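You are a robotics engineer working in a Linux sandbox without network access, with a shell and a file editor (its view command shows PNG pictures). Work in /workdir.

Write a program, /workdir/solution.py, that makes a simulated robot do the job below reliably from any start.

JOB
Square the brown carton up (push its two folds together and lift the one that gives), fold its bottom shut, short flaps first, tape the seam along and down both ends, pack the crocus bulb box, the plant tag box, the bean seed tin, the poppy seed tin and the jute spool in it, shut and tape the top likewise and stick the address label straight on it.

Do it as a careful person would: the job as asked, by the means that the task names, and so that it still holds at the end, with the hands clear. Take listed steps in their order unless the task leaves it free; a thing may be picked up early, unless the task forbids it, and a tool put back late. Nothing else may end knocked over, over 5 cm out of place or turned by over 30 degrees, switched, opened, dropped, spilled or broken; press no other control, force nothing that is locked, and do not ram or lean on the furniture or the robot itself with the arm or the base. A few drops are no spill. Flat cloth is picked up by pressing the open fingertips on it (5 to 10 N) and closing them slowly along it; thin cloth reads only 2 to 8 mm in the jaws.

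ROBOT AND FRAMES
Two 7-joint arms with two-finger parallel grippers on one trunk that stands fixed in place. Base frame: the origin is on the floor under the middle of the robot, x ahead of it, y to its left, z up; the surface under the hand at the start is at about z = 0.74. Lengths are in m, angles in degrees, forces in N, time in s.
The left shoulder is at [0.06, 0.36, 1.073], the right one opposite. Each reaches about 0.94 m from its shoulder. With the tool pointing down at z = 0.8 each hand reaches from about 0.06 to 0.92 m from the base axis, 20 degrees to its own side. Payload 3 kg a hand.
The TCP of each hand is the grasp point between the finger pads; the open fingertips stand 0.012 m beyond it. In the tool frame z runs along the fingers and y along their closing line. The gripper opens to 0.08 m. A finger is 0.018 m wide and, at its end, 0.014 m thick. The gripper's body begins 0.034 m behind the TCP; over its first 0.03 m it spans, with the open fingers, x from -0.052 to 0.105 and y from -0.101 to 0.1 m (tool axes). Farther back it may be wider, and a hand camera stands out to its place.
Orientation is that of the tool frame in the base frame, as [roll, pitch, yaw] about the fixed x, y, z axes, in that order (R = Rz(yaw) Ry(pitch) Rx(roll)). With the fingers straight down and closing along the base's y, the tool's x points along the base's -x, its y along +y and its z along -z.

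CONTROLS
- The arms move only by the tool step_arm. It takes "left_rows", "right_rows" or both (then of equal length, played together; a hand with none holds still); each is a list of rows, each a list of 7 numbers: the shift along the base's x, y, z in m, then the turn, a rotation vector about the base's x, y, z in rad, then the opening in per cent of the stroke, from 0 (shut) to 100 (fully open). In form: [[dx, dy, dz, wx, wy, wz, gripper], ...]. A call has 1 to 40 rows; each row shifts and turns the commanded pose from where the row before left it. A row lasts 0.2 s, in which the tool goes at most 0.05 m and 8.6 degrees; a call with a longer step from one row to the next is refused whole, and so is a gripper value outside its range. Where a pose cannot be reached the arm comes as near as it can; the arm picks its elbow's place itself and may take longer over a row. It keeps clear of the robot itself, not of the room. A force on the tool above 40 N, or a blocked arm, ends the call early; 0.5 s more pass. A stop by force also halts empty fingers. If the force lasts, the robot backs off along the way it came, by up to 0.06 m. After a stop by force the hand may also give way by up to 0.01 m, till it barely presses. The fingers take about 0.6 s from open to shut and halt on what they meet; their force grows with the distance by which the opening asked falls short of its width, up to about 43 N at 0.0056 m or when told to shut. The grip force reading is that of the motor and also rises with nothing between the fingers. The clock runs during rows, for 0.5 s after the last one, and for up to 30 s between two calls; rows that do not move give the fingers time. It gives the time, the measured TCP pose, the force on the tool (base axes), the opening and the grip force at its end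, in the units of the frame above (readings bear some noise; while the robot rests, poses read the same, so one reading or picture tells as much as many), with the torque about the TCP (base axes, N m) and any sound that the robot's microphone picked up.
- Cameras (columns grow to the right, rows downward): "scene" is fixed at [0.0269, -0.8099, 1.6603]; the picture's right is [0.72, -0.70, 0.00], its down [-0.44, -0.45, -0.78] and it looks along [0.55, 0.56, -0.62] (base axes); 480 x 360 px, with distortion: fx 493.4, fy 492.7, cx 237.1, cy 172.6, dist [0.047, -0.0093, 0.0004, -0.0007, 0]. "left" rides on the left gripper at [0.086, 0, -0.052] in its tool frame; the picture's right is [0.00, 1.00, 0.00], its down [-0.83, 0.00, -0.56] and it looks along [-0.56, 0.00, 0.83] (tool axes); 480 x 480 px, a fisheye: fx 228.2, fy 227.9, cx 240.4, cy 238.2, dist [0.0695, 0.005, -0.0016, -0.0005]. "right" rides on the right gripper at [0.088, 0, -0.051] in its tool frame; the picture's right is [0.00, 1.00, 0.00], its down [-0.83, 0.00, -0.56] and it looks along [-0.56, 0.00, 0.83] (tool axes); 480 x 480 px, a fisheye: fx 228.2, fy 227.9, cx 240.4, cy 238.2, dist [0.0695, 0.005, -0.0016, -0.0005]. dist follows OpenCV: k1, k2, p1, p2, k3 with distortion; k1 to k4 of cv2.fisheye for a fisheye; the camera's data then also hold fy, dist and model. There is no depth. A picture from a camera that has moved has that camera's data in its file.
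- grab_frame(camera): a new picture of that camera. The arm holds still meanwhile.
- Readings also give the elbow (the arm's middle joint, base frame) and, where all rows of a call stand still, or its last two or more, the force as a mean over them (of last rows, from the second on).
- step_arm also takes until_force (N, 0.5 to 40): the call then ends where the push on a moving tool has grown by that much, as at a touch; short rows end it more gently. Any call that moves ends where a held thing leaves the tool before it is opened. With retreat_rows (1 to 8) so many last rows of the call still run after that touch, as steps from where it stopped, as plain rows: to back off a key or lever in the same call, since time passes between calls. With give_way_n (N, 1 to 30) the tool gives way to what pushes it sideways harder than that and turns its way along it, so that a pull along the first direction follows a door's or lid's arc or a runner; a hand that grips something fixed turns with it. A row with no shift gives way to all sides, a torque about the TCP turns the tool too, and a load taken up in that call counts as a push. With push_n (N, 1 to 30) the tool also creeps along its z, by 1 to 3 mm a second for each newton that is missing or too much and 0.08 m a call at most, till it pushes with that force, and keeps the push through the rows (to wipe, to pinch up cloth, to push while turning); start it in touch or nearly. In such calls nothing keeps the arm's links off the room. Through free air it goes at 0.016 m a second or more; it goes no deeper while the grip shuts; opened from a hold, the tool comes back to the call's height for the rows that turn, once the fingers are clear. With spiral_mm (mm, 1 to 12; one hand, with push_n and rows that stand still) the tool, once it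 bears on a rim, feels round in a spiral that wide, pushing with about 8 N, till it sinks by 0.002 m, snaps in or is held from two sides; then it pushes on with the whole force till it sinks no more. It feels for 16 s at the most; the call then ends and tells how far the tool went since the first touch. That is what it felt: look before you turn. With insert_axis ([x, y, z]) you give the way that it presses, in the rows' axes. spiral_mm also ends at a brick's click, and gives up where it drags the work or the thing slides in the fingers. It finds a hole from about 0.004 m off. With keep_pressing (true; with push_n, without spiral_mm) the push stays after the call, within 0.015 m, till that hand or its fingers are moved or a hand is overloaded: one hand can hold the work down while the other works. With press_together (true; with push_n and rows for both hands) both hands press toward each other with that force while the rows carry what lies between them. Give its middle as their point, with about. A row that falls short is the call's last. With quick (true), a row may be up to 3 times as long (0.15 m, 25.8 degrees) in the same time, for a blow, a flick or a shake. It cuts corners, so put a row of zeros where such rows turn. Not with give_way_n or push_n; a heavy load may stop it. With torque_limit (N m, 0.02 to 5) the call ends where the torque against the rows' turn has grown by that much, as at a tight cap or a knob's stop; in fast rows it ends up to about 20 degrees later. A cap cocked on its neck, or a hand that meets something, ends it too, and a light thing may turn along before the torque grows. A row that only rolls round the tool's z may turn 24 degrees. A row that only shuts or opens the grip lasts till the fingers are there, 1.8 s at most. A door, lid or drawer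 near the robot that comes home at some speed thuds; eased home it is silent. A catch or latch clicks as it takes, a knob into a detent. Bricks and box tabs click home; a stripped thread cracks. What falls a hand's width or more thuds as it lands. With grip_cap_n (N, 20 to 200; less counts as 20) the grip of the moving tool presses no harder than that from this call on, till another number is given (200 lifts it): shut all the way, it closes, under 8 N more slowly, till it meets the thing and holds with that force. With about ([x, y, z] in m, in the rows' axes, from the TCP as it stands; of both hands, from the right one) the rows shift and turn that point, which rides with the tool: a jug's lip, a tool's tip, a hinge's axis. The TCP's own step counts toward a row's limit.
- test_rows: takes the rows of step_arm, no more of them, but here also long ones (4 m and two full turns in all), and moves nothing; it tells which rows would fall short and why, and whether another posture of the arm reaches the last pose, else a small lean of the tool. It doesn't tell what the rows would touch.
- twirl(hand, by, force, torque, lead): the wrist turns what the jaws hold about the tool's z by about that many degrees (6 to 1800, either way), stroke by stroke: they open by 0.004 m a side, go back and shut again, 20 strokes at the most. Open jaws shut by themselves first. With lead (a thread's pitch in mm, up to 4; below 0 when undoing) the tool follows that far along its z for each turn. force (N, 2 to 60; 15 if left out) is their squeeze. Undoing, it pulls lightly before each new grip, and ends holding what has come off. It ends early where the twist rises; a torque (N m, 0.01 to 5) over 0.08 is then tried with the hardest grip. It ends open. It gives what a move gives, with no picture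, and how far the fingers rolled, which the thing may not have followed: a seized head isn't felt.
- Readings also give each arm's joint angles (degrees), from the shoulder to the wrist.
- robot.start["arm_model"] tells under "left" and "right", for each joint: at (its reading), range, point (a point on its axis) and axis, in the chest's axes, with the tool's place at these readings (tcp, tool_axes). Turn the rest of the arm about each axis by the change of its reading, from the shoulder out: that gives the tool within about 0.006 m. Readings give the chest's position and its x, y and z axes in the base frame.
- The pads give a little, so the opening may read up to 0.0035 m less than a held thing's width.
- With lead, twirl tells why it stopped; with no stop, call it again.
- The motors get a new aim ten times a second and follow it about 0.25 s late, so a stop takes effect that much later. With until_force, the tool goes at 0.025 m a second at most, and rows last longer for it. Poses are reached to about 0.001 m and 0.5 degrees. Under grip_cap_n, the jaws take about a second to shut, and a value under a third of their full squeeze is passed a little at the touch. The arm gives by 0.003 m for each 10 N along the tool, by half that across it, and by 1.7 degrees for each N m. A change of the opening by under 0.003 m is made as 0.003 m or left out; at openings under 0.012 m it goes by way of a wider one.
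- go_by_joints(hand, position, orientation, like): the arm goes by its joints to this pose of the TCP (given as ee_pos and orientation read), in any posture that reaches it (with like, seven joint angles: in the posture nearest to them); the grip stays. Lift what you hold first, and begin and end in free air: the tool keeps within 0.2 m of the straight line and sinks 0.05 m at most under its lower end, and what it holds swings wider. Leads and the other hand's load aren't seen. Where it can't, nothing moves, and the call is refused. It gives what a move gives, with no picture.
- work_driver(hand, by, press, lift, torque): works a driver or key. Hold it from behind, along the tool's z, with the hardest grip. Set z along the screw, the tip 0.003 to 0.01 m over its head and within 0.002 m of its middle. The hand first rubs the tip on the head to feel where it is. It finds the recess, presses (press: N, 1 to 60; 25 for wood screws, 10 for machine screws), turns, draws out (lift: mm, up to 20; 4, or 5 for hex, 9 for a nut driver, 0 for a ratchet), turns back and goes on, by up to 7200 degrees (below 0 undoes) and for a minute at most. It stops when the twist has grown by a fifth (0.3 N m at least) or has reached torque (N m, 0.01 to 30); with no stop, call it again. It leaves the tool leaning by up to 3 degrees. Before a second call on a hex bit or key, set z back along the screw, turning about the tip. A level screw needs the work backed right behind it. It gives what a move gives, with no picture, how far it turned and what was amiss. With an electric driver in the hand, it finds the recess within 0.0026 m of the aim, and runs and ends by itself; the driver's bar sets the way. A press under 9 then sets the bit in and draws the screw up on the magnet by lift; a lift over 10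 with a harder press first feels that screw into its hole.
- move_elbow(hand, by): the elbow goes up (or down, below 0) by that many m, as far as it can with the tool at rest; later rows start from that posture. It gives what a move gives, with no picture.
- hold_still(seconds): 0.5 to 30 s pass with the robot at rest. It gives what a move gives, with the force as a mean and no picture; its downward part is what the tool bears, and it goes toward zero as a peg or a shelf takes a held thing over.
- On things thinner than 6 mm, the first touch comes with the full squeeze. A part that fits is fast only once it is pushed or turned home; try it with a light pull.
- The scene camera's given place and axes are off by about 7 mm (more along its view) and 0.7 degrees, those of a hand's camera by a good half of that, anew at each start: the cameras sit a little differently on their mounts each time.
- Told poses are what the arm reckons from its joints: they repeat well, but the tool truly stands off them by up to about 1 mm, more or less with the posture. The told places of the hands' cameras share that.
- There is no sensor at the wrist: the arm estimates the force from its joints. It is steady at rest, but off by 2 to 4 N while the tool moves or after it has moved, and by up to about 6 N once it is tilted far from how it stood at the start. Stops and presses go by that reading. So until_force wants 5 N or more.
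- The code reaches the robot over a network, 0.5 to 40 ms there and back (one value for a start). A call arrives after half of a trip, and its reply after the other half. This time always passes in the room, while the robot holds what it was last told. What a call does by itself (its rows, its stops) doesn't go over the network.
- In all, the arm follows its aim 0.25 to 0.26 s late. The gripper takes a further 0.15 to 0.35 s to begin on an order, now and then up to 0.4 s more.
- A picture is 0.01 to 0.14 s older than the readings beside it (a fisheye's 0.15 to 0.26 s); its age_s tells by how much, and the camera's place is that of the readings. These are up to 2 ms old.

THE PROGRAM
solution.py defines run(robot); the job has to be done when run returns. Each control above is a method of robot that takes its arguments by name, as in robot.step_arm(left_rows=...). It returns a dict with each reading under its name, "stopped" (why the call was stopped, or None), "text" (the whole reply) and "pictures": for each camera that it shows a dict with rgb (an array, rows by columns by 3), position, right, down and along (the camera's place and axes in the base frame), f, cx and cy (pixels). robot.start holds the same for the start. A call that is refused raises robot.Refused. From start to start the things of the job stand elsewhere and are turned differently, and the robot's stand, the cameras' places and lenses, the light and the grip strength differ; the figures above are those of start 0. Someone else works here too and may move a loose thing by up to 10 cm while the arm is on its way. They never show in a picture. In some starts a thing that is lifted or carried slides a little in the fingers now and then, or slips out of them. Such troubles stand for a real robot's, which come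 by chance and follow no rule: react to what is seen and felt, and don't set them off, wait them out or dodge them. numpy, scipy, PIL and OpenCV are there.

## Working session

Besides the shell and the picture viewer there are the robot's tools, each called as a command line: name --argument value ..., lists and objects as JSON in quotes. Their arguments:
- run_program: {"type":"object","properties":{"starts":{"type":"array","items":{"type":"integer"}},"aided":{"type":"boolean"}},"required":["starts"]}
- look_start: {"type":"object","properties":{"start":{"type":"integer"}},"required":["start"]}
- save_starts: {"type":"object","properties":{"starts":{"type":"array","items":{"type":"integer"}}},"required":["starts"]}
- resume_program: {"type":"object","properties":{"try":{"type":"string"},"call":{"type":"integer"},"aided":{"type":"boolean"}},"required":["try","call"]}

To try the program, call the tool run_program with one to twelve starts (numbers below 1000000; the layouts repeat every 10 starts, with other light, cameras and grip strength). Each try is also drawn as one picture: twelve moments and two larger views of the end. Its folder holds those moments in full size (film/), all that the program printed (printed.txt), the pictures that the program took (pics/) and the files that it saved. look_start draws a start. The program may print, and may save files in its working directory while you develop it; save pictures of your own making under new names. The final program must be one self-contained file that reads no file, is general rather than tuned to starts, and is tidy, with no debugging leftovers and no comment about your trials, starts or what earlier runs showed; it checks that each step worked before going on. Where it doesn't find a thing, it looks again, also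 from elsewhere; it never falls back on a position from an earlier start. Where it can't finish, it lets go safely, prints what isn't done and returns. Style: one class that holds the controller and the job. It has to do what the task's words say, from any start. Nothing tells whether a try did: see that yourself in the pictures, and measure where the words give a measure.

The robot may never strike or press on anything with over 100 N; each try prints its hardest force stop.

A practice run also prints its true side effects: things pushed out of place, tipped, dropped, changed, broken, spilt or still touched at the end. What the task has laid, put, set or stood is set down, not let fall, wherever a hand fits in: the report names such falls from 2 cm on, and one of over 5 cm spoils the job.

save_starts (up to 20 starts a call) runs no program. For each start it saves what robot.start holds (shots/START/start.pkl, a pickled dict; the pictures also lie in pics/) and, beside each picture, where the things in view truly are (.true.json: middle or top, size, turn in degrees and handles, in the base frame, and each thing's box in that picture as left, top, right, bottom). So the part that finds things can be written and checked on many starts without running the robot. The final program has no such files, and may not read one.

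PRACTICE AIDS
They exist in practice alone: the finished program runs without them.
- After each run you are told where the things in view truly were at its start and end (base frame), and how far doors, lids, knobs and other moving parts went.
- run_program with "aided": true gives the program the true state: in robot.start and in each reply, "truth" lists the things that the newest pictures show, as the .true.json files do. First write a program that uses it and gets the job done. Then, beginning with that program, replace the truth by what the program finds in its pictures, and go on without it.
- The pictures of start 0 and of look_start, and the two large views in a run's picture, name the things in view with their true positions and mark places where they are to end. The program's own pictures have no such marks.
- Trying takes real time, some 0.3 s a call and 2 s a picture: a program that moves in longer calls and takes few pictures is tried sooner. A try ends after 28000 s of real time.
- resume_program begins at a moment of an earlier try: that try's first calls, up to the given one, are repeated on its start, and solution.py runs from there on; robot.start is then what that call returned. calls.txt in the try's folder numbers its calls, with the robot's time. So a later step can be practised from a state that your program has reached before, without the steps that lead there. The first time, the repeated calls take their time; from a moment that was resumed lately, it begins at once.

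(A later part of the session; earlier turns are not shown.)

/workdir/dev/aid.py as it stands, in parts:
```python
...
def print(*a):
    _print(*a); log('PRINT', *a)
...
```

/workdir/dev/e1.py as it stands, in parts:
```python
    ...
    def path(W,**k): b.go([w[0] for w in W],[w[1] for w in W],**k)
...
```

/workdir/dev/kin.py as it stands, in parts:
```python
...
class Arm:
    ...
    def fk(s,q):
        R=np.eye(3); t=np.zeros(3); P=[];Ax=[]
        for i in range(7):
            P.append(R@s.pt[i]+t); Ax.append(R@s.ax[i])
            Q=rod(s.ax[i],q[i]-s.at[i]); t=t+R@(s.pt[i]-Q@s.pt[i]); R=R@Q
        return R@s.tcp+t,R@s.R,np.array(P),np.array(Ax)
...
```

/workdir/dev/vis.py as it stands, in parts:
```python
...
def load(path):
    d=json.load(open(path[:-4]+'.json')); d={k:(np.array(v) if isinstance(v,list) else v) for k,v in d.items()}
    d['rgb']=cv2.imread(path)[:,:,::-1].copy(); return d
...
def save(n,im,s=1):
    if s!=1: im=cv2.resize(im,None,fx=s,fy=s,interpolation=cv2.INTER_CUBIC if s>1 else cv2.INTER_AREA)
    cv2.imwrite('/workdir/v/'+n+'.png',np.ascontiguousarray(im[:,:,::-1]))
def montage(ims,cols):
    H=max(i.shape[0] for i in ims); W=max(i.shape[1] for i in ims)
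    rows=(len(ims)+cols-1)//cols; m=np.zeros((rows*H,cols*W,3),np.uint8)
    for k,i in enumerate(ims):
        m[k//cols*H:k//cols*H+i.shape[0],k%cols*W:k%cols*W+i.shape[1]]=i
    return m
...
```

```bash
cd /workdir; cat dev/conf.py dev/b.sh dev/s.sh dev/show.sh dev/seen.py dev/off.py; ls runs | tail -30
```

```text
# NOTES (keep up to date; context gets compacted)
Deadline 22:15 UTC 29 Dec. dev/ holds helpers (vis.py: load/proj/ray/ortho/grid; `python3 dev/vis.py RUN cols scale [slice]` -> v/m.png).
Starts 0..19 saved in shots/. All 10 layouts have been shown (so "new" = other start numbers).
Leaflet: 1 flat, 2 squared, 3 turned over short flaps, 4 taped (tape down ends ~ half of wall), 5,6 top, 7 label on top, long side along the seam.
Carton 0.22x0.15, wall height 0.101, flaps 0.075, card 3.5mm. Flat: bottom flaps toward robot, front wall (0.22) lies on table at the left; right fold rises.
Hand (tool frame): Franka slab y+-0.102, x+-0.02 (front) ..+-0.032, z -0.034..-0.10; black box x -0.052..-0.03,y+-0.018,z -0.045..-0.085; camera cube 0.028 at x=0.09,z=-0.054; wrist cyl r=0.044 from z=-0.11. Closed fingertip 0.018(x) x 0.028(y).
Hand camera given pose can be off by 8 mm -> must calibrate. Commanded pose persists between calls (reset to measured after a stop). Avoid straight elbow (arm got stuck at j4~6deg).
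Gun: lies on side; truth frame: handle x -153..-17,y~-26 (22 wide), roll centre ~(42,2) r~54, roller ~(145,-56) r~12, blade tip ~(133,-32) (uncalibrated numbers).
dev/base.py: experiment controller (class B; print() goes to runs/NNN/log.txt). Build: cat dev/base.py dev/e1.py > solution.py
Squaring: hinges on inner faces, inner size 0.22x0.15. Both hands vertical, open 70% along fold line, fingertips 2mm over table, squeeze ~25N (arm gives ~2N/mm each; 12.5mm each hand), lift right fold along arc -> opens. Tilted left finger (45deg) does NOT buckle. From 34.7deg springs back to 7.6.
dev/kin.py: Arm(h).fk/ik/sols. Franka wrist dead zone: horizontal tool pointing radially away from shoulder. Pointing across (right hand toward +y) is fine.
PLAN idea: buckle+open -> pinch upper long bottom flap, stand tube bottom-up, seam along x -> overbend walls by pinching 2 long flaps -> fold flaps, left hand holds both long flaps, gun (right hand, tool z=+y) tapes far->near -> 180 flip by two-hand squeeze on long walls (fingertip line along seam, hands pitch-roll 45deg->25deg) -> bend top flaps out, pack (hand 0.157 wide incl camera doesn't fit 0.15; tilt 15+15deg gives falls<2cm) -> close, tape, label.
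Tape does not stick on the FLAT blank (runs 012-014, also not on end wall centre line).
NO time creep seen (run 018; run 017 was propped by finger). Wall springback lying: max 34.7->7.6, 79.6->25.5, 109->46.8. Forces 1-3 N after buckle. Opening to 79 w left tilt 26 works (015), to 109 by lifting left side (016, end state call 38).
EDGE8 = (0.753, -0.151)
STEPS = 'survey open_tube stand_up square_tube fold_short_flaps fold_long_flaps tape_seam tip_on_end tip_upright spread_long_flaps raise_long_flaps pack_one stick_label turn_for_folding'.split()
def PATCH(p):
    pass
#!/bin/bash
# b.sh RUN: digest of a batch
for r in /workdir/runs/${1}_*; do echo "== $(basename $r) $(grep -c ^STEP $r/log.txt) steps; last: $(grep ^STEP $r/log.txt | tail -1); $(tail -1 $r/log.txt | cut -c1-100)"; grep -E '^(MISHAP|EXC|PRINT [^cpbj]|PRINT ca)|TILTED|MOVED|Error|SystemExit' $r/log.txt | cut -c1-${W:-150} | head -${N:-8}; done
#!/bin/bash
/workdir/dev/show.sh "$@" | grep -v '^  [0-9].*heard: \(rip\|snap\)[, rip]*.\]' | grep -v STALE | sed 's/stance=upright taped=/T/; s/stance=//; s/shear=/sh/; s/right=/R/; s/left=/L/; s/near=/N/; s/far=/F/; s/x=//g; s/y=//g; s/yaw=//g; s/ axis=[^ ]*//g; s/name=[a-z ]* \(box\|tin\|spool\) //g' | cut -c1-170
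#!/bin/bash
# show.sh [RUN] [pattern]: log of a run (default: newest), without call lines unless pattern given
r=$(ls -td /workdir/runs/${1}*/ | head -1); echo $r
if [ -z "$2" ]; then grep -v '^  [0-9]' $r/log.txt | cut -c1-${W:-200}; grep '!!' $r/log.txt | cut -c1-300; else grep -E "$2" $r/log.txt | cut -c1-${W:-200}; fi
"""seen.py RUN pattern cols scale: montage of saved looks"""
import sys, glob, pickle, cv2, numpy as np
sys.path.insert(0,'/workdir/dev')
from vis import montage, save
ims=[]
for f in sorted(sum((glob.glob('/workdir/runs/%s/see_%s.pkl'%(r,p)) for r in sys.argv[1].split(',') for p in sys.argv[2].split(',')),[])):
    d=pickle.load(open(f,'rb'))
    for v in d['views']:
        im=cv2.imdecode(np.frombuffer(v['rgb'],np.uint8),1).copy(); cv2.putText(im,f.split('/')[-2][4:]+' '+f.split('/')[-1][4:-4],(4,14),0,0.5,(255,255,0),1); ims.append(im)
if len(sys.argv)>5: ims=eval('ims[%s]'%sys.argv[5])
save('m',montage(ims,int(sys.argv[3])),float(sys.argv[4]))
"""offline harness: from off import *"""
import glob, sys, pickle, json, time
sys.path.insert(0, '/workdir/dev')
exec(''.join(open(f).read() for f in sorted(glob.glob('/workdir/src/*.py'))))
np.set_printoptions(precision=3, suppress=True, linewidth=200)
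def blank_packer():
    return Packer(SimpleNamespace(start=pickle.load(open('/workdir/shots/0/start.pkl', 'rb'))))
def from_state(run, call):
    p = blank_packer(); vars(p).update(pickle.load(open(glob.glob('/workdir/runs/%s*/state_%03d.pkl' % (run, call))[0], 'rb'))); return p
056_start6
057_start6
058_start6
059_start6
060_start6
061_start6
062_start6
063_start6
064_start6
065_start6
066_start6
067_start6
068_start6
069_start0
069_start1
070_start1
071_start1
072_start1
073_start10
073_start12
073_start13
073_start14
073_start15
073_start16
073_start17
073_start18
073_start19
074_start13
074_start15
074_start19
```

```bash
cd /workdir; for s in 13 17; do echo == $s; grep -n -E 'SURVEY|gun x|label x|PRINT jute|MISHAP|SEE jute' runs/073_start$s/log.txt | cut -c1-170 | head -14; done; grep -n -A12 -m1 'PRINT jute' runs/073_start13/log.txt | cut -c1-260
```

```text
== 13
4:SURVEY x=0.6682 y=-0.1388 yaw=-112.3 shear=2.0 stance=lying taped=False right=0.0 far=0.0 left=0.0 near=0.0 edge 0.515 
5:  gun x=0.6920 y=-0.4879 yaw=-1.0 
6:  label x=0.9310 y=-0.2770 yaw=-3.0
95:SEE gun x=0.6920 y=-0.4879 yaw=-1.0 was x=0.6920 y=-0.4879 yaw=-1.0
97:SEE gun x=0.6920 y=-0.4879 yaw=-1.0 was x=0.6920 y=-0.4879 yaw=-1.0
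262:SEE jute spool name=jute spool x=0.8950 y=-0.1300 yaw=25.0 axis=2 was name=jute spool x=0.8950 y=-0.1300 yaw=25.0 axis=2
263:PRINT jute right None 5
265:SEE jute spool name=jute spool x=0.8950 y=-0.1300 yaw=25.0 axis=2 was name=jute spool x=0.8950 y=-0.1300 yaw=25.0 axis=2
269:MISHAP [('pack_one', 995), ('move_good', 983)]
280:  gun x=0.6940 y=-0.4879 yaw=-1.0 tilt 0 [0.735, -0.471, 0.769]
284:SEE jute spool name=jute spool x=0.8950 y=-0.1300 yaw=25.0 axis=2 was name=jute spool x=0.8950 y=-0.1300 yaw=25.0 axis=2
285:PRINT jute right None 5
287:SEE jute spool name=jute spool x=0.8950 y=-0.1300 yaw=25.0 axis=2 was name=jute spool x=0.8950 y=-0.1300 yaw=25.0 axis=2
291:MISHAP [('pack_one', 995), ('move_good', 983)]
== 17
4:SURVEY x=0.6310 y=-0.1692 yaw=-82.1 shear=2.0 stance=lying taped=False right=0.0 far=-0.0 left=0.0 near=0.0 edge 0.515 
5:  gun x=0.7146 y=-0.5197 yaw=7.0 
6:  label x=0.9350 y=-0.2810 yaw=6.0
90:SEE gun x=0.7146 y=-0.5197 yaw=7.0 was x=0.7146 y=-0.5197 yaw=7.0
92:SEE gun x=0.7146 y=-0.5197 yaw=7.0 was x=0.7146 y=-0.5197 yaw=7.0
240:MISHAP [('pack_one', 995), ('move_good', 986), ('put_down', 400), ('hop', 389), ('travel', 370)]
254:  gun x=0.7147 y=-0.5206 yaw=6.0 tilt 0 [0.754, -0.499, 0.769]
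289:SEE jute spool name=jute spool x=0.8920 y=-0.1550 yaw=35.0 axis=2 was name=jute spool x=0.8920 y=-0.1550 yaw=35.0 axis=2
290:PRINT jute right None 6
292:SEE jute spool name=jute spool x=0.8920 y=-0.1550 yaw=35.0 axis=2 was name=jute spool x=0.8920 y=-0.1550 yaw=35.0 axis=2
296:MISHAP [('pack_one', 995), ('move_good', 983)]
307:  gun x=0.7147 y=-0.5206 yaw=6.0 tilt 0 [0.754, -0.499, 0.769]
311:SEE jute spool name=jute spool x=0.8920 y=-0.1550 yaw=35.0 axis=2 was name=jute spool x=0.8920 y=-0.1550 yaw=35.0 axis=2
312:PRINT jute right None 6
263:PRINT jute right None 5
264-  251 move_good:977 t545 r [891,-130,827] F[3,0,1] w79.4 j[19,70,-6,52,-5,34,44] 
265-SEE jute spool name=jute spool x=0.8950 y=-0.1300 yaw=25.0 axis=2 was name=jute spool x=0.8950 y=-0.1300 yaw=25.0 axis=2
266-  253 move_good:982 t547 r [891,-130,818] F[2,0,1] w71.4 j[19,71,-6,51,-5,34,44] 
267-  254 approach:331 t548 r [898,-130,820] F[3,-1,1] w71.4 j[19,72,-6,48,-5,33,44] !! ['the right forearm leant on something, up to 46 N', 'hardest press of base, trunk or arm so far: 46 N', 'stopped in row 5 (right hand): the arm was blocked (forearm on som
268-PRINT a hand met something on its way
269-MISHAP [('pack_one', 995), ('move_good', 983)]
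270-  258 withdraw:413 t549 r [898,-130,820] F[3,-1,1] w71.4 j[19,72,-6,48,-5,33,44] !! ['the right forearm leant on something, up to 8 N', 'hardest press of base, trunk or arm so far: 46 N']
271-  259 withdraw:414 t550 r [878,-131,854] F[3,-1,-1] w71.4 j[20,62,-6,63,-6,30,45] !! ['the right forearm leant on something, up to 6 N', 'hardest press of base, trunk or arm so far: 46 N']
272-  260 withdraw:415 t552 r [879,-131,1037] F[3,-1,0] w71.4 j[20,48,-6,60,-5,46,42] !! ['hardest press of base, trunk or arm so far: 46 N']
273-  261 withdraw:413 t553 l [640,220,1061] F[0,0,0] w79.8 j[8,9,5,109,-1,62,14] !! ['hardest press of base, trunk or arm so far: 46 N']
274-  262 withdraw:414 t554 l [640,220,1101] F[1,0,-1] w79.8 j[8,7,5,105,0,68,14] !! ['hardest press of base, trunk or arm so far: 46 N']
275-  263 withdraw:415 t555 l [640,220,1101] F[1,-1,0] w79.8 j[8,7,5,105,0,68,14] !! ['hardest press of base, trunk or arm so far: 46 N']
```

```bash
cd /workdir; cat dev/lay.py dev/plan.py; python3 dev/lay.py 2>&1 | head -40; ls runs/073_start13 runs/073_start13/pics | head -80 | tr '\n' ' '
```

```text
import json,glob,numpy as np,cv2
from vis import montage,save
def things(k):
    T={}
    for f in glob.glob('/workdir/shots/%d/pics/*.true.json'%k):
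        for t in json.load(open(f))['things']: T[t['name']]=t
    if 'brown carton' not in T and 'brown carton inside' in T:
        c=T['brown carton inside']; a=np.radians(c['yaw']); T['brown carton']=dict(centre=[c['top'][0]-0.044*np.sin(a),c['top'][1]+0.044*np.cos(a),0.742],yaw=c['yaw'])
    return T
if __name__=='__main__':
  ims=[]
  for k in range(10):
    T={**things(k+10),**things(k)}; im=np.full((260,440,3),255,np.uint8); s=380
    P=lambda p:(int((0.42-p[1])*s),int((1.12-p[0])*s))
    for x in np.arange(0.5,1.11,0.1): cv2.line(im,P((x,1)),P((x,-1)),(220,220,220)); cv2.putText(im,'%.1f'%x,(0,P((x,0))[1]),0,0.3,(0,0,0))
    for y in np.arange(-0.7,0.41,0.1): cv2.line(im,P((0.4,y)),P((1.2,y)),(220,220,220) if abs(y)>0.01 else (120,120,120))
    def rect(c,sz,yaw,col):
        a=np.radians(yaw); e=np.array([np.cos(a),np.sin(a)]); f=np.array([-e[1],e[0]])
        cv2.polylines(im,[np.array([P(np.array(c[:2])+e*i*sz[0]/2+f*j*sz[1]/2) for i,j in((1,1),(1,-1),(-1,-1),(-1,1))])],True,col,2)
    for n,col in(('crocus bulb box',(150,0,200)),('plant tag box',(220,200,0)),('bean seed tin',(0,150,0)),('poppy seed tin',(255,0,0)),('jute spool',(100,60,0)),('address label',(0,0,0)),('green tape gun',(0,200,200)),('label feeder',(0,0,120)),('carton leaflet',(90,90,90))):
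        if n in T: rect(T[n]['centre'],T[n]['size'],T[n]['yaw'],col)
    c=T['brown carton']; a=np.radians(c['yaw']); rect(np.array(c['centre'][:2])+0.075*np.array([np.cos(a),np.sin(a)]),(0.37,0.25),c['yaw'],(200,130,60))
    cv2.putText(im,str(k),(200,20),0,0.7,(0,0,0),2); ims.append(im)
  save('m',montage(ims,3))
from off import *
from lay import things
def setup(k):
    T={**things(k+10),**things(k)}; p=blank_packer(); p.table_edge=0.558 if k==8 else 0.515
    p.goods={n:SimpleNamespace(name=n,x=T[n]['centre'][0],y=T[n]['centre'][1],yaw=float(T[n]['yaw']),size=GOODS[n],axis=None if n.endswith('box') else 2) for n in GOODS}
    p.gun=SimpleNamespace(x=0.68,y=-0.51,yaw=0.0); e=T['address label']; p.label=SimpleNamespace(x=e['centre'][0],y=e['centre'][1],yaw=float(wrap(e['yaw']+90,180)))
    p.choose_place(); return p
def sim(p):
    p.carton=p.open_carton(); out=[]
    for i in range(14):
        if not p.goods: break
        try: stand,planner,plan=p.plan_packing()
        except RuntimeError as e: out.append('FAIL '+str(e)); break
        if stand is not p.carton: p.carton=stand; out.append('[y%.2f]'%stand.y); continue
        n=plan.good.name
        if plan.spot: p.spots[plan.spot].append(p.goods.pop(n)); out.append('%s:%s>%s'%(n[:4],plan.hand[0],plan.spot))
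        else: p.goods[n]=plan.rest; out.append('%s:%s(%.0f)~(%.2f,%.2f)'%(n[:4],plan.hand[0],plan.cost,plan.rest.x,plan.rest.y))
    return ' '.join(out)
if __name__=='__main__':
    for k in range(10):
        p=setup(k); t=time.time(); r=sim(p); print(k,'(%.2f,%.2f)'%(p.place.x,p.place.y),r,'%.0fs'%(time.time()-t))
runs/073_start13: calls.txt film film.png log.txt pics printed.txt see_006_all.pkl see_014_carton.pkl see_024_carton.pkl see_034_carton.pkl see_054_carton.pkl see_066_carton.pkl see_080_carton.pkl see_089_carton.pkl see_094_gun.pkl see_096_gun.pkl see_104_held.pkl see_126_held.pkl see_137_tape.pkl see_141_carton.pkl see_155_carton.pkl see_167_carton.pkl see_174_carton.pkl see_176_good.pkl see_178_good.pkl see_190_carton.pkl see_192_good.pkl see_194_good.pkl see_206_carton.pkl see_208_good.pkl see_210_good.pkl see_222_carton.pkl see_224_good.pkl see_226_good.pkl see_238_carton.pkl see_248_carton.pkl see_250_good.pkl see_252_good.pkl see_267_carton.pkl see_271_again.pkl see_273_good.pkl see_275_good.pkl see_290_carton.pkl see_294_again.pkl see_296_good.pkl see_298_good.pkl see_313_carton.pkl see_317_again.pkl solution.py state_000.pkl state_006.pkl state_024.pkl state_034.pkl state_054.pkl state_066.pkl state_080.pkl state_089.pkl state_141.pkl state_155.pkl state_167.pkl state_174.pkl state_190.pkl state_206.pkl state_222.pkl state_238.pkl state_248.pkl state_271.pkl state_294.pkl  runs/073_start13/pics: 000_left.json 000_left.png 000_right.json 000_right.png 000_scene.json 000_scene.png 002_left.json 002_left.png 003_right.json 
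```

```bash
cd /workdir; grep -E '^SEE x' runs/073_start13/log.txt | sed -n '14,17p' | cut -c1-170; ls runs/073_start13/pics | grep -E '^25[4-8]'; cat dev/kin.py; cat dev/vis.py
```

```text
SEE x=0.6397 y=-0.1399 yaw=-16.4 shear=91.2 stance=upright taped=True right=-65.5 far=0.0 left=-65.6 near=0.6 res 0.0008  off 0.0 0.0 0.0
SEE x=0.6397 y=-0.1399 yaw=-16.4 shear=91.2 stance=upright taped=True right=-65.5 far=0.0 left=-65.6 near=0.6 res 0.0008  off 0.0 0.0 0.0
SEE x=0.6405 y=-0.0510 yaw=-16.7 shear=91.2 stance=upright taped=True right=-65.5 far=0.6 left=-65.6 near=0.9 res 0.0008  off 0.5 -1.0 -0.7
SEE x=0.6406 y=-0.0510 yaw=-16.6 shear=91.2 stance=upright taped=True right=-65.4 far=-1.5 left=-65.6 near=0.9 res 0.0008  off 0.1 0.0 0.0
257_left.json
257_left.png
258_right.json
258_right.png
import numpy as np, pickle
from scipy.spatial.transform import Rotation as Rot
S=pickle.load(open('/workdir/shots/0/start.pkl','rb'))
def rod(a,t):
    K=np.array([[0,-a[2],a[1]],[a[2],0,-a[0]],[-a[1],a[0],0]]); return np.eye(3)+np.sin(t)*K+(1-np.cos(t))*K@K
class Arm:
    def __init__(s,h,S=S):
        m=S['arm_model'][h]; c=np.array(S['chest position'])
        s.at=np.radians(m['at']); s.rng=np.radians(m['range']); s.pt=np.array(m['point'])+c
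        s.ax=np.array(m['axis']); s.ax/=np.linalg.norm(s.ax,axis=1)[:,None]
        s.tcp=np.array(m['tcp'])+c; s.R=Rot.from_matrix(np.array(m['tool_axes']).T).as_matrix()
    def fk(s,q):
        R=np.eye(3); t=np.zeros(3); P=[];Ax=[]
        for i in range(7):
            P.append(R@s.pt[i]+t); Ax.append(R@s.ax[i])
            Q=rod(s.ax[i],q[i]-s.at[i]); t=t+R@(s.pt[i]-Q@s.pt[i]); R=R@Q
        return R@s.tcp+t,R@s.R,np.array(P),np.array(Ax)
    def ik(s,p,R,q,pull=0.05,it=60,pref=None):
        q=np.array(q,float); mid=s.rng.mean(1) if pref is None else pref; half=(s.rng[:,1]-s.rng[:,0])/2
        for k in range(it):
            t,Q,P,Ax=s.fk(q); e=np.r_[p-t,0.3*Rot.from_matrix(R@Q.T).as_rotvec()]
            J=np.vstack([np.cross(Ax,t-P).T,0.3*Ax.T])
            Ji=J.T@np.linalg.inv(J@J.T+1e-4*np.eye(6))
            g=-((q-s.rng.mean(1))/half)**5/half
            dq=Ji@e+(pull if k<it*0.7 else 0)*(np.eye(7)-np.linalg.pinv(J)@J)@g
            dq*=min(1,0.2/(np.abs(dq).max()+1e-12)); q=np.clip(q+dq,s.rng[:,0],s.rng[:,1])
            if pull==0 and np.linalg.norm(e)<1e-5: break
        return q,np.linalg.norm(e)
    def sols(s,p,R,n=30,seed=0):
        rg=np.random.default_rng(seed); out=[]
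        for _ in range(n):
            q,e=s.ik(p,R,s.at+rg.normal(size=7)*[.5,.3,.5,.3,1.5,.7,1.5],pull=1.0,it=100)
            if e<1e-3:
                m=np.degrees(np.minimum(q-s.rng[:,0],s.rng[:,1]-q).min())
                if not any(np.abs(np.degrees(q)-o[1]).max()<35 for o in out): out.append((round(m),np.round(np.degrees(q)).astype(int),np.round(s.fk(q)[2][3],2)))
        return sorted(out,key=lambda x:-x[0])
if __name__=='__main__':
    a=Arm('right')
    print(a.fk(np.radians([21, 7, -2, 123, 72, 56, -119]))[:2])
    print(a.fk(np.radians([-6, 40, -2, 113, 2, 27, -105]))[:2])
    import sys; sys.path.insert(0,'/workdir/dev')
    from base import frame,A,cosd,sind
    for y,z,phi in [(-0.25,1.05,100),(-0.1,1.1,80),(0.15,1.0,35),(0.1,0.95,55)]:
        R=frame([1,0,0],x=[0,cosd(phi),sind(phi)])
        print(y,z,phi)
        for o in a.sols(A(0.65,y,z),R): print('   ',o)
import numpy as np, cv2, json, sys, glob, os
def load(path):
    d=json.load(open(path[:-4]+'.json')); d={k:(np.array(v) if isinstance(v,list) else v) for k,v in d.items()}
    d['rgb']=cv2.imread(path)[:,:,::-1].copy(); return d
def proj(c,P):
    P=np.asarray(P,float); Q=P-c['position']
    x,y,z=Q@c['right'],Q@c['down'],Q@c['along']
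    k=c['dist']
    if c['model']=='fisheye':
        r=np.hypot(x,y); t=np.arctan2(r,z); t2=t*t
        s=t*(1+t2*(k[0]+t2*(k[1]+t2*(k[2]+t2*k[3]))))/np.maximum(r,1e-12)
        u,v=x*s,y*s
    else:
        a,b=x/z,y/z; r2=a*a+b*b; f=1+r2*(k[0]+r2*(k[1]+r2*k[4]))
        u=a*f+2*k[2]*a*b+k[3]*(r2+2*a*a); v=b*f+k[2]*(r2+2*b*b)+2*k[3]*a*b
    return np.stack([c['f']*u+c['cx'],c['fy']*v+c['cy']],-1)
def ray(c,uv):
    uv=np.asarray(uv,float); a=(uv[...,0]-c['cx'])/c['f']; b=(uv[...,1]-c['cy'])/c['fy']; k=c['dist']
    if c['model']=='fisheye':
        d=np.hypot(a,b); t=d.copy()
        for _ in range(20):
            t2=t*t; t=d/(1+t2*(k[0]+t2*(k[1]+t2*(k[2]+t2*k[3]))))
        s=np.sin(t)/np.maximum(d,1e-12); x,y,z=a*s,b*s,np.cos(t)
    else:
        x,y=a.copy(),b.copy()
        for _ in range(20):
            r2=x*x+y*y; f=1+r2*(k[0]+r2*(k[1]+r2*k[4]))
            x,y=(a-2*k[2]*x*y-k[3]*(r2+2*x*x))/f,(b-k[2]*(r2+2*y*y)-2*k[3]*x*y)/f
        z=np.ones_like(x)
    return x[...,None]*c['right']+y[...,None]*c['down']+z[...,None]*c['along']
def onz(c,uv,z):
    d=ray(c,uv); return c['position']+d*((z-c['position'][2])/d[...,2])[...,None]
def ortho(c,o,ex,ey,w,h,res):
    X,Y=np.meshgrid((np.arange(round(w/res))+.5)*res-w/2,(np.arange(round(h/res))+.5)*res-h/2)
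    P=np.array(o)+X[...,None]*np.array(ex,float)+Y[...,None]*np.array(ey,float)
    uv=proj(c,P).astype(np.float32)
    return cv2.remap(c['rgb'],uv[...,0],uv[...,1],cv2.INTER_CUBIC)
def save(n,im,s=1):
    if s!=1: im=cv2.resize(im,None,fx=s,fy=s,interpolation=cv2.INTER_CUBIC if s>1 else cv2.INTER_AREA)
    cv2.imwrite('/workdir/v/'+n+'.png',np.ascontiguousarray(im[:,:,::-1]))
def montage(ims,cols):
    H=max(i.shape[0] for i in ims); W=max(i.shape[1] for i in ims)
    rows=(len(ims)+cols-1)//cols; m=np.zeros((rows*H,cols*W,3),np.uint8)
    for k,i in enumerate(ims):
        m[k//cols*H:k//cols*H+i.shape[0],k%cols*W:k%cols*W+i.shape[1]]=i
    return m
def grid(im,x0,y0,res,step):
    im=im.copy();H,W=im.shape[:2]
    for x in np.arange(-1.5,1.5,step):
        u=int((x-x0)/res+W/2)
        if 0<=u<W: im[::3,u]=(0,255,255); cv2.putText(im,'%d'%round(x*1000),(u+2,12),0,0.45,(255,255,0),1)
    for y in np.arange(-1.5,1.5,step):
        v=int(-(y-y0)/res+H/2)
        if 0<=v<H: im[v,::3]=(0,255,255); cv2.putText(im,'%d'%round(y*1000),(2,v-2),0,0.45,(255,255,0),1)
    return im
if __name__=='__main__':
    # vis.py run cols scale [filter...]
    run=sorted(glob.glob('/workdir/runs/%s*'%sys.argv[1]))[-1] if sys.argv[1]!='last' else sorted(glob.glob('/workdir/runs/*'),key=os.path.getmtime)[-1]
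    fs=[f for f in sorted(glob.glob(run+'/pics/*.png')) if not os.path.basename(f).startswith('000')]
    if len(sys.argv)>4: fs=eval('fs[%s]'%sys.argv[4])
    ims=[]
    for f in fs:
        im=cv2.imread(f)[:,:,::-1].copy(); cv2.putText(im,os.path.basename(f)[:-4],(4,14),0,0.5,(255,255,0),1); ims.append(im)
    print(run,[os.path.basename(f)[:-4] for f in fs])
    save('m',montage(ims,int(sys.argv[2])),float(sys.argv[3]))
```

```bash
cd /workdir; python3 - <<'E'
import sys; sys.path.insert(0,'dev')
from kin import *
a=Arm('right')
for q in ([19,72,-6,48,-5,33,44],[19,70,-6,52,-5,34,44]):
    t,R,P,Ax=a.fk(np.radians(q)); print(np.round(t,3),np.round(R,2).tolist()); print(np.round(P,3))
import cv2
from vis import *
fs=sorted(glob.glob('runs/073_start13/pics/*scene.png')); print(fs[-8:])
E
python3 dev/lay.py
```

```text
[ 0.902 -0.129  0.83 ] [[-0.82, 0.33, 0.48], [0.37, 0.93, 0.0], [-0.44, 0.18, -0.88]]
[[ 0.06  -0.36   1.073]
 [ 0.06  -0.36   1.073]
 [ 0.344 -0.262  1.17 ]
 [ 0.371 -0.262  1.092]
 [ 0.732 -0.163  0.973]
 [ 0.732 -0.163  0.973]
 [ 0.854 -0.13   0.918]]
[ 0.891 -0.137  0.82 ] [[-0.83, 0.34, 0.43], [0.38, 0.93, -0.01], [-0.4, 0.15, -0.9]]
[[ 0.06  -0.36   1.073]
 [ 0.06  -0.36   1.073]
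 [ 0.341 -0.263  1.181]
 [ 0.37  -0.262  1.104]
 [ 0.727 -0.167  0.972]
 [ 0.727 -0.167  0.972]
 [ 0.847 -0.136  0.91 ]]
['runs/073_start13/pics/127_scene.png', 'runs/073_start13/pics/152_scene.png', 'runs/073_start13/pics/293_scene.png', 'runs/073_start13/pics/309_scene.png', 'runs/073_start13/pics/316_scene.png', 'runs/073_start13/pics/332_scene.png', 'runs/073_start13/pics/339_scene.png', 'runs/073_start13/pics/355_scene.png']
```

View /workdir/v/m.png

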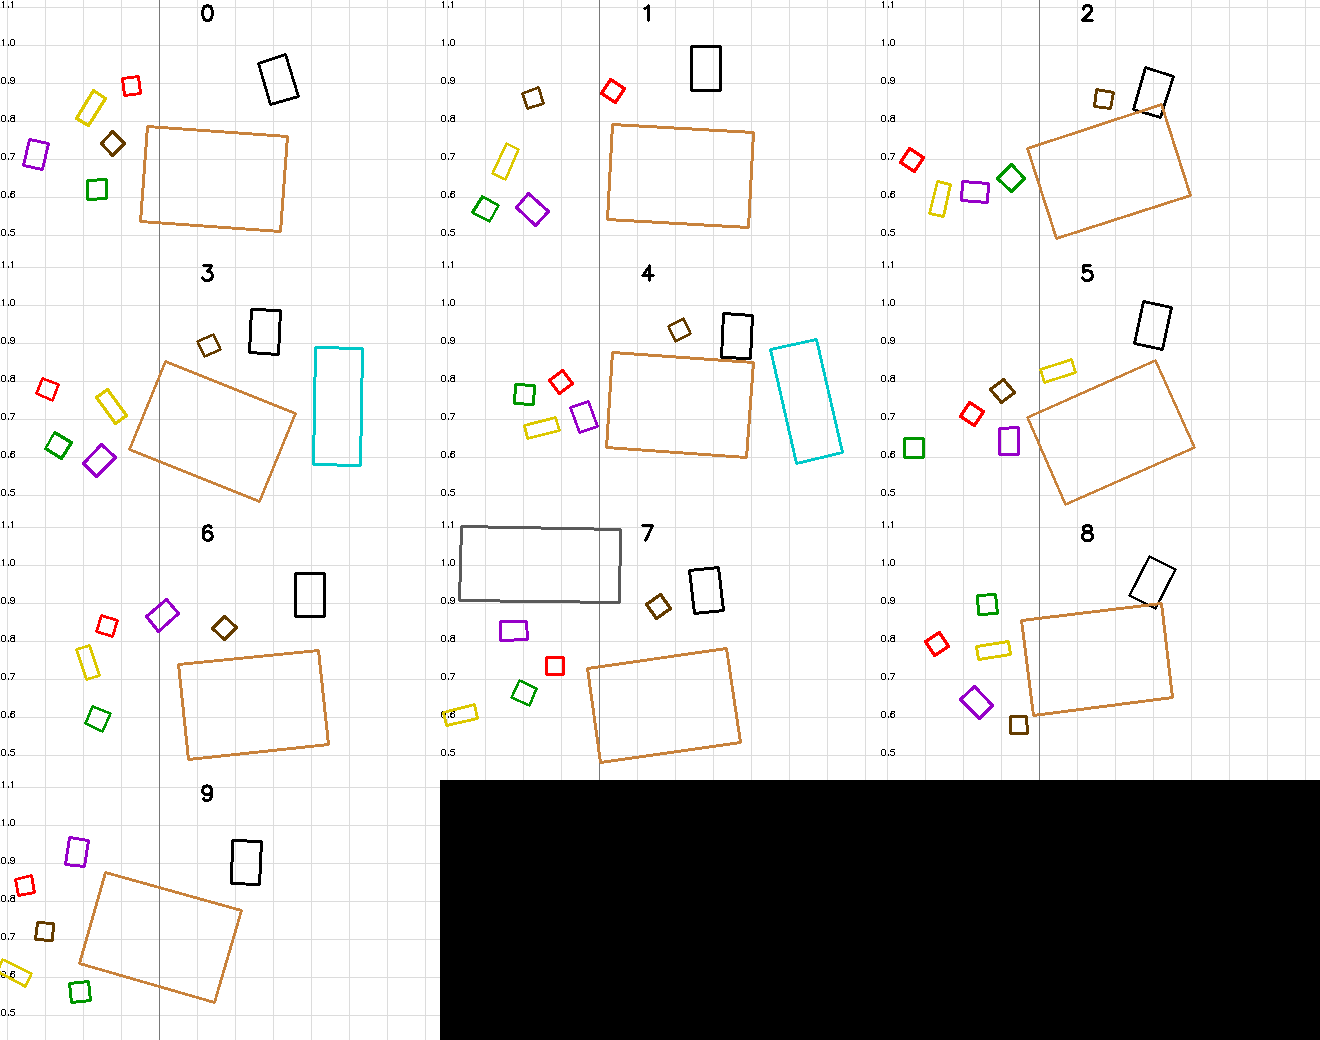

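```bash
cd /workdir; grep -n -B7 -m1 'MISHAP' runs/073_start16/log.txt | cut -c1-330; echo; grep -n -B5 'MISHAP' runs/073_start16/log.txt | sed -n 8,14p | cut -c1-330; echo; grep -n -B5 -m1 'MISHAP' runs/073_start18/log.txt | cut -c1-330; echo;  grep -n -B4 -m1 'MISHAP' runs/073_start19/log.txt | cut -c1-330
```

```text
286-SEE crocus bulb box name=crocus bulb box x=0.8690 y=-0.0080 yaw=-49.0 axis=None was name=crocus bulb box x=0.8690 y=-0.0080 yaw=-49.0 axis=None
287-  273 move_good:982 t587 r [863,-8,816] F[3,-2,-1] w80.1 j[22,74,6,49,-50,28,-92] 
288-  274 approach:331 t589 r [863,-7,776] F[2,-1,0] w80.1 j[22,81,5,41,-49,28,-93] 
289-  275 take:336 t591 r [863,-7,777] F[0,-3,2] w55.9 j[22,81,5,41,-49,28,-92] 
290-  276 put_down:399 t592 r [863,-8,806] F[2,-2,-4] w55.9 j[22,75,5,48,-49,28,-92] 
291-  277 put_down:400 t594 r [807,64,981] F[2,-1,-3] w55.9 j[25,52,11,65,-50,38,-89] !! ['right hand out of reach, approached as far as the arm can: row 10 (row 10: the arm would meet the other arm; short by 0.024 m and 0.0 degrees)']
292-PRINT a move ended early (out of reach)
293:MISHAP [('pack_one', 995), ('move_good', 986), ('put_down', 400), ('hop', 389), ('travel', 370)]

320-  306 approach:331 t633 r [865,-10,776] F[2,-3,0] w79.9 j[22,82,6,40,-49,28,-93] 
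321-  307 take:336 t634 r [866,-10,778] F[1,-2,0] w54.3 j[22,82,6,40,-49,29,-93] 
322-  308 put_down:399 t635 r [865,-10,805] F[3,-1,-3] w54.3 j[21,76,6,47,-50,28,-92] 
323-  309 put_down:400 t638 r [806,64,980] F[3,-3,-2] w54.3 j[24,52,12,64,-51,39,-89] !! ['right hand out of reach, approached as far as the arm can: row 10 (row 10: the arm would meet the other arm; short by 0.022 m and 0.0 degrees)']
324-PRINT a move ended early (out of reach)
325:MISHAP [('pack_one', 995), ('move_good', 986), ('put_down', 400), ('hop', 389), ('travel', 370)]

391-  374 take_label:1009 t811 l [640,220,1060] F[-1,0,0] w79.9 j[-22,11,38,109,-8,63,19] | r [850,-243,976] F[-3,2,0] w79.9 j[8,40,3,81,-33,38,-31] 
392-SEE label x=0.9550 y=-0.2970 yaw=-27.0 was x=0.9550 y=-0.2970 yaw=-27.0
393-  376 take_label:1011 t814 r [882,-266,848] F[6,0,29] w25.9 j[21,58,-21,75,-55,16,8] 
394-  377 take_label:1012 t815 r [902,-251,811] F[-4,1,2] w25.9 j[28,71,-33,64,-65,15,18] !! ['stopped in row 5 (right hand): the force on the tool passed its limit at 40 N (the readings are from after the stop); the commanded pose is now the measured one']
395-PRINT a move ended early (stopped in row 5 (right hand): the force on the tool passed its limit at 40 N (the readings are from after the stop); the commanded pose is now the measured one)
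396:MISHAP [('stick_label', 1032), ('take_label', 1012)]

16-  16 approach:331 t25 l [630,62,754] F[-2,0,2] w56.1 j[13,46,15,103,-19,34,-46] | r [663,-340,752] F[2,1,0] w56.1 j[0,40,2,113,-3,27,-91] 
17-  17 open_tube:555 t28 l [635,52,753] F[-4,26,4] w56.1 j[14,47,14,100,-20,36,-45] | r [663,-332,779] F[2,-22,-1] w56.1 j[1,36,2,114,-3,30,-89] 
18-  18 open_tube:556 t31 l [636,30,754] F[1,2,0] w55.9 j[10,49,20,101,-16,29,-49] | r [665,-343,846] F[1,-1,0] w56.1 j[-11,29,11,114,8,39,-102] !! ['stopped in row 10 (left hand): the force on the tool passed its limit at 40 N (the readings are from after the stop); the commanded pose is now the measured one']
19-PRINT a move ended early (stopped in row 10 (left hand): the force on the tool passed its limit at 40 N (the readings are from after the stop); the commanded pose is now the measured one)
20:MISHAP [('open_tube', 556)]
```

```bash
cd /workdir; for r in runs/073_*; do echo -n "${r:9} "; grep -E 'open_tube:55[56]' $r/log.txt | head -4 | sed 's/ j\[[^]]*\]//g; s/ w5[0-9.]*//g; s/!!.*/!!/' | cut -d' ' -f6- | tr '\n' '#'; echo; done; grep -A22 -m1 MISHAP runs/073_start19/log.txt | grep -E '^SEE' | cut -c1-150
```

```text
start10 l [633,29,754] F[-3,29,3] | r [661,-354,780] F[1,-22,3] #l [642,-126,793] F[3,6,-3] | r [662,-355,890] F[-1,0,1] #
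start12 l [634,-20,754] F[-2,26,7] | r [663,-402,781] F[3,-23,2] #l [643,-175,794] F[1,2,-2] | r [664,-402,891] F[0,-2,0] #
start13 l [633,21,754] F[-2,29,6] | r [660,-362,781] F[3,-22,5] #l [642,-136,794] F[-4,3,-4] | r [660,-364,890] F[2,-2,1] #
start14 
start15 l [636,-40,754] F[-2,31,6] | r [662,-423,781] F[2,-25,1] #l [644,-195,793] F[-1,6,2] | r [663,-424,890] F[0,-6,0] #
start16 l [618,-59,754] F[-3,26,5] | r [655,-441,782] F[2,-24,1] #l [631,-213,793] F[-1,0,-2] | r [655,-442,890] F[2,-4,0] #
start17 l [608,19,754] F[-6,26,6] | r [657,-362,781] F[2,-23,2] #l [627,-136,794] F[0,3,-1] | r [657,-362,890] F[0,-3,0] #
start18 l [670,-12,754] F[-4,28,5] | r [694,-395,781] F[-2,-22,2] #l [679,-167,794] F[-1,4,-3] | r [695,-395,890] F[-1,-1,1] #
start19 l [635,52,753] F[-4,26,4] | r [663,-332,779] F[2,-22,-1] #l [636,30,754] F[1,2,0] | r [665,-343,846] F[1,-1,0] !!#l [635,50,754] F[-2,28,3] | r [662,-332,781] F[1,-22,0] #l [645,-105,793] F[0,4,-4] | r [662,-335,891] F[-2,-2,0] #
SEE x=0.6500 y=-0.1665 yaw=-85.3 shear=2.0 stance=lying taped=False right=0.1 far=0.1 left=0.3 near=0.3 res 0.0007  off 3.5 -27.5 0.0
```

```bash
cd /workdir; for s in 10 17 15; do grep -B4 -m1 'MISHAP' runs/073_start$s/log.txt | sed 's/ j\[[^]]*\]//g' | cut -c1-260 | grep -v ^PRINT; grep -m2 TILTED runs/073_start$s/log.txt | cut -c1-200; echo; done; grep -h 'PRINT popp' runs/07[03]*/log.txt | tr '\n' ';'; python3 dev/seen.py 073_start15,073_start18,074_start15 '*_held' 6 0.5 '[i for i in range(len(ims))][0:0]+ims[0:0] or 0:0' 2>/dev/null; python3 - <<'E'
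import sys; sys.path.insert(0,'/workdir/dev')
import glob,pickle,cv2,numpy as np
from vis import *
ims=[]
for r in ('073_start15','073_start18','073_start19'):
    f=sorted(glob.glob('/workdir/runs/%s/see_*_held.pkl'%r))[0]; d=pickle.load(open(f,'rb'))
    for v in d['views']: ims.append(cv2.imdecode(np.frombuffer(v['rgb'],np.uint8),1))
save('m',montage(ims,3),0.75)
E
```

```text
  265 take:336 t571 l [745,110,769] F[-1,2,-2] w42.6 
  266 put_down:399 t572 l [745,110,799] F[0,0,-4] w42.6 
  267 put_down:400 t574 l [745,110,931] F[2,1,-1] w29.7 !! ['heard: thud', 'stopped in row 6 (left hand): the held thing left the tool; the commanded pose is now the measured one']
MISHAP [('pack_one', 995), ('move_good', 986), ('put_down', 400), ('hop', 389), ('travel', 370)]
   TILTED poppy seed tin {'name': 'poppy seed tin', 'centre': [0.768, 0.089, 0.762], 'size': [0.044, 0.044, 0.028], 'yaw': -129.0, 'tilt': 87, 'foot_top_z': [0.73, 0.793]}
   TILTED poppy seed tin {'name': 'poppy seed tin', 'centre': [0.768, 0.089, 0.762], 'size': [0.044, 0.044, 0.028], 'yaw': -129.0, 'tilt': 87, 'foot_top_z': [0.73, 0.793]}

  223 take:336 t501 l [736,117,768] F[-1,-3,1] w42.7 
  224 put_down:399 t502 l [736,117,798] F[0,-2,0] w42.7 
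  225 put_down:400 t504 l [736,117,910] F[-2,-1,1] w9.4 !! ['stopped in row 5 (left hand): the held thing left the tool; the commanded pose is now the measured one']
MISHAP [('pack_one', 995), ('move_good', 986), ('put_down', 400), ('hop', 389), ('travel', 370)]
   TILTED poppy seed tin {'name': 'poppy seed tin', 'centre': [0.733, 0.099, 0.762], 'size': [0.044, 0.044, 0.028], 'yaw': -115.0, 'tilt': 87, 'foot_top_z': [0.738, 0.785]}
   TILTED poppy seed tin {'name': 'poppy seed tin', 'centre': [0.733, 0.099, 0.762], 'size': [0.044, 0.044, 0.028], 'yaw': -115.0, 'tilt': 87, 'foot_top_z': [0.738, 0.785]}


PRINT popp right None 5;PRINT popp right far 1;PRINT popp left None 5;PRINT popp left far 0;PRINT popp left far 0;PRINT popp left far 0;PRINT popp left far 1;PRINT popp left far 0;PRINT popp left far 0;PRINT popp left near 0;
```

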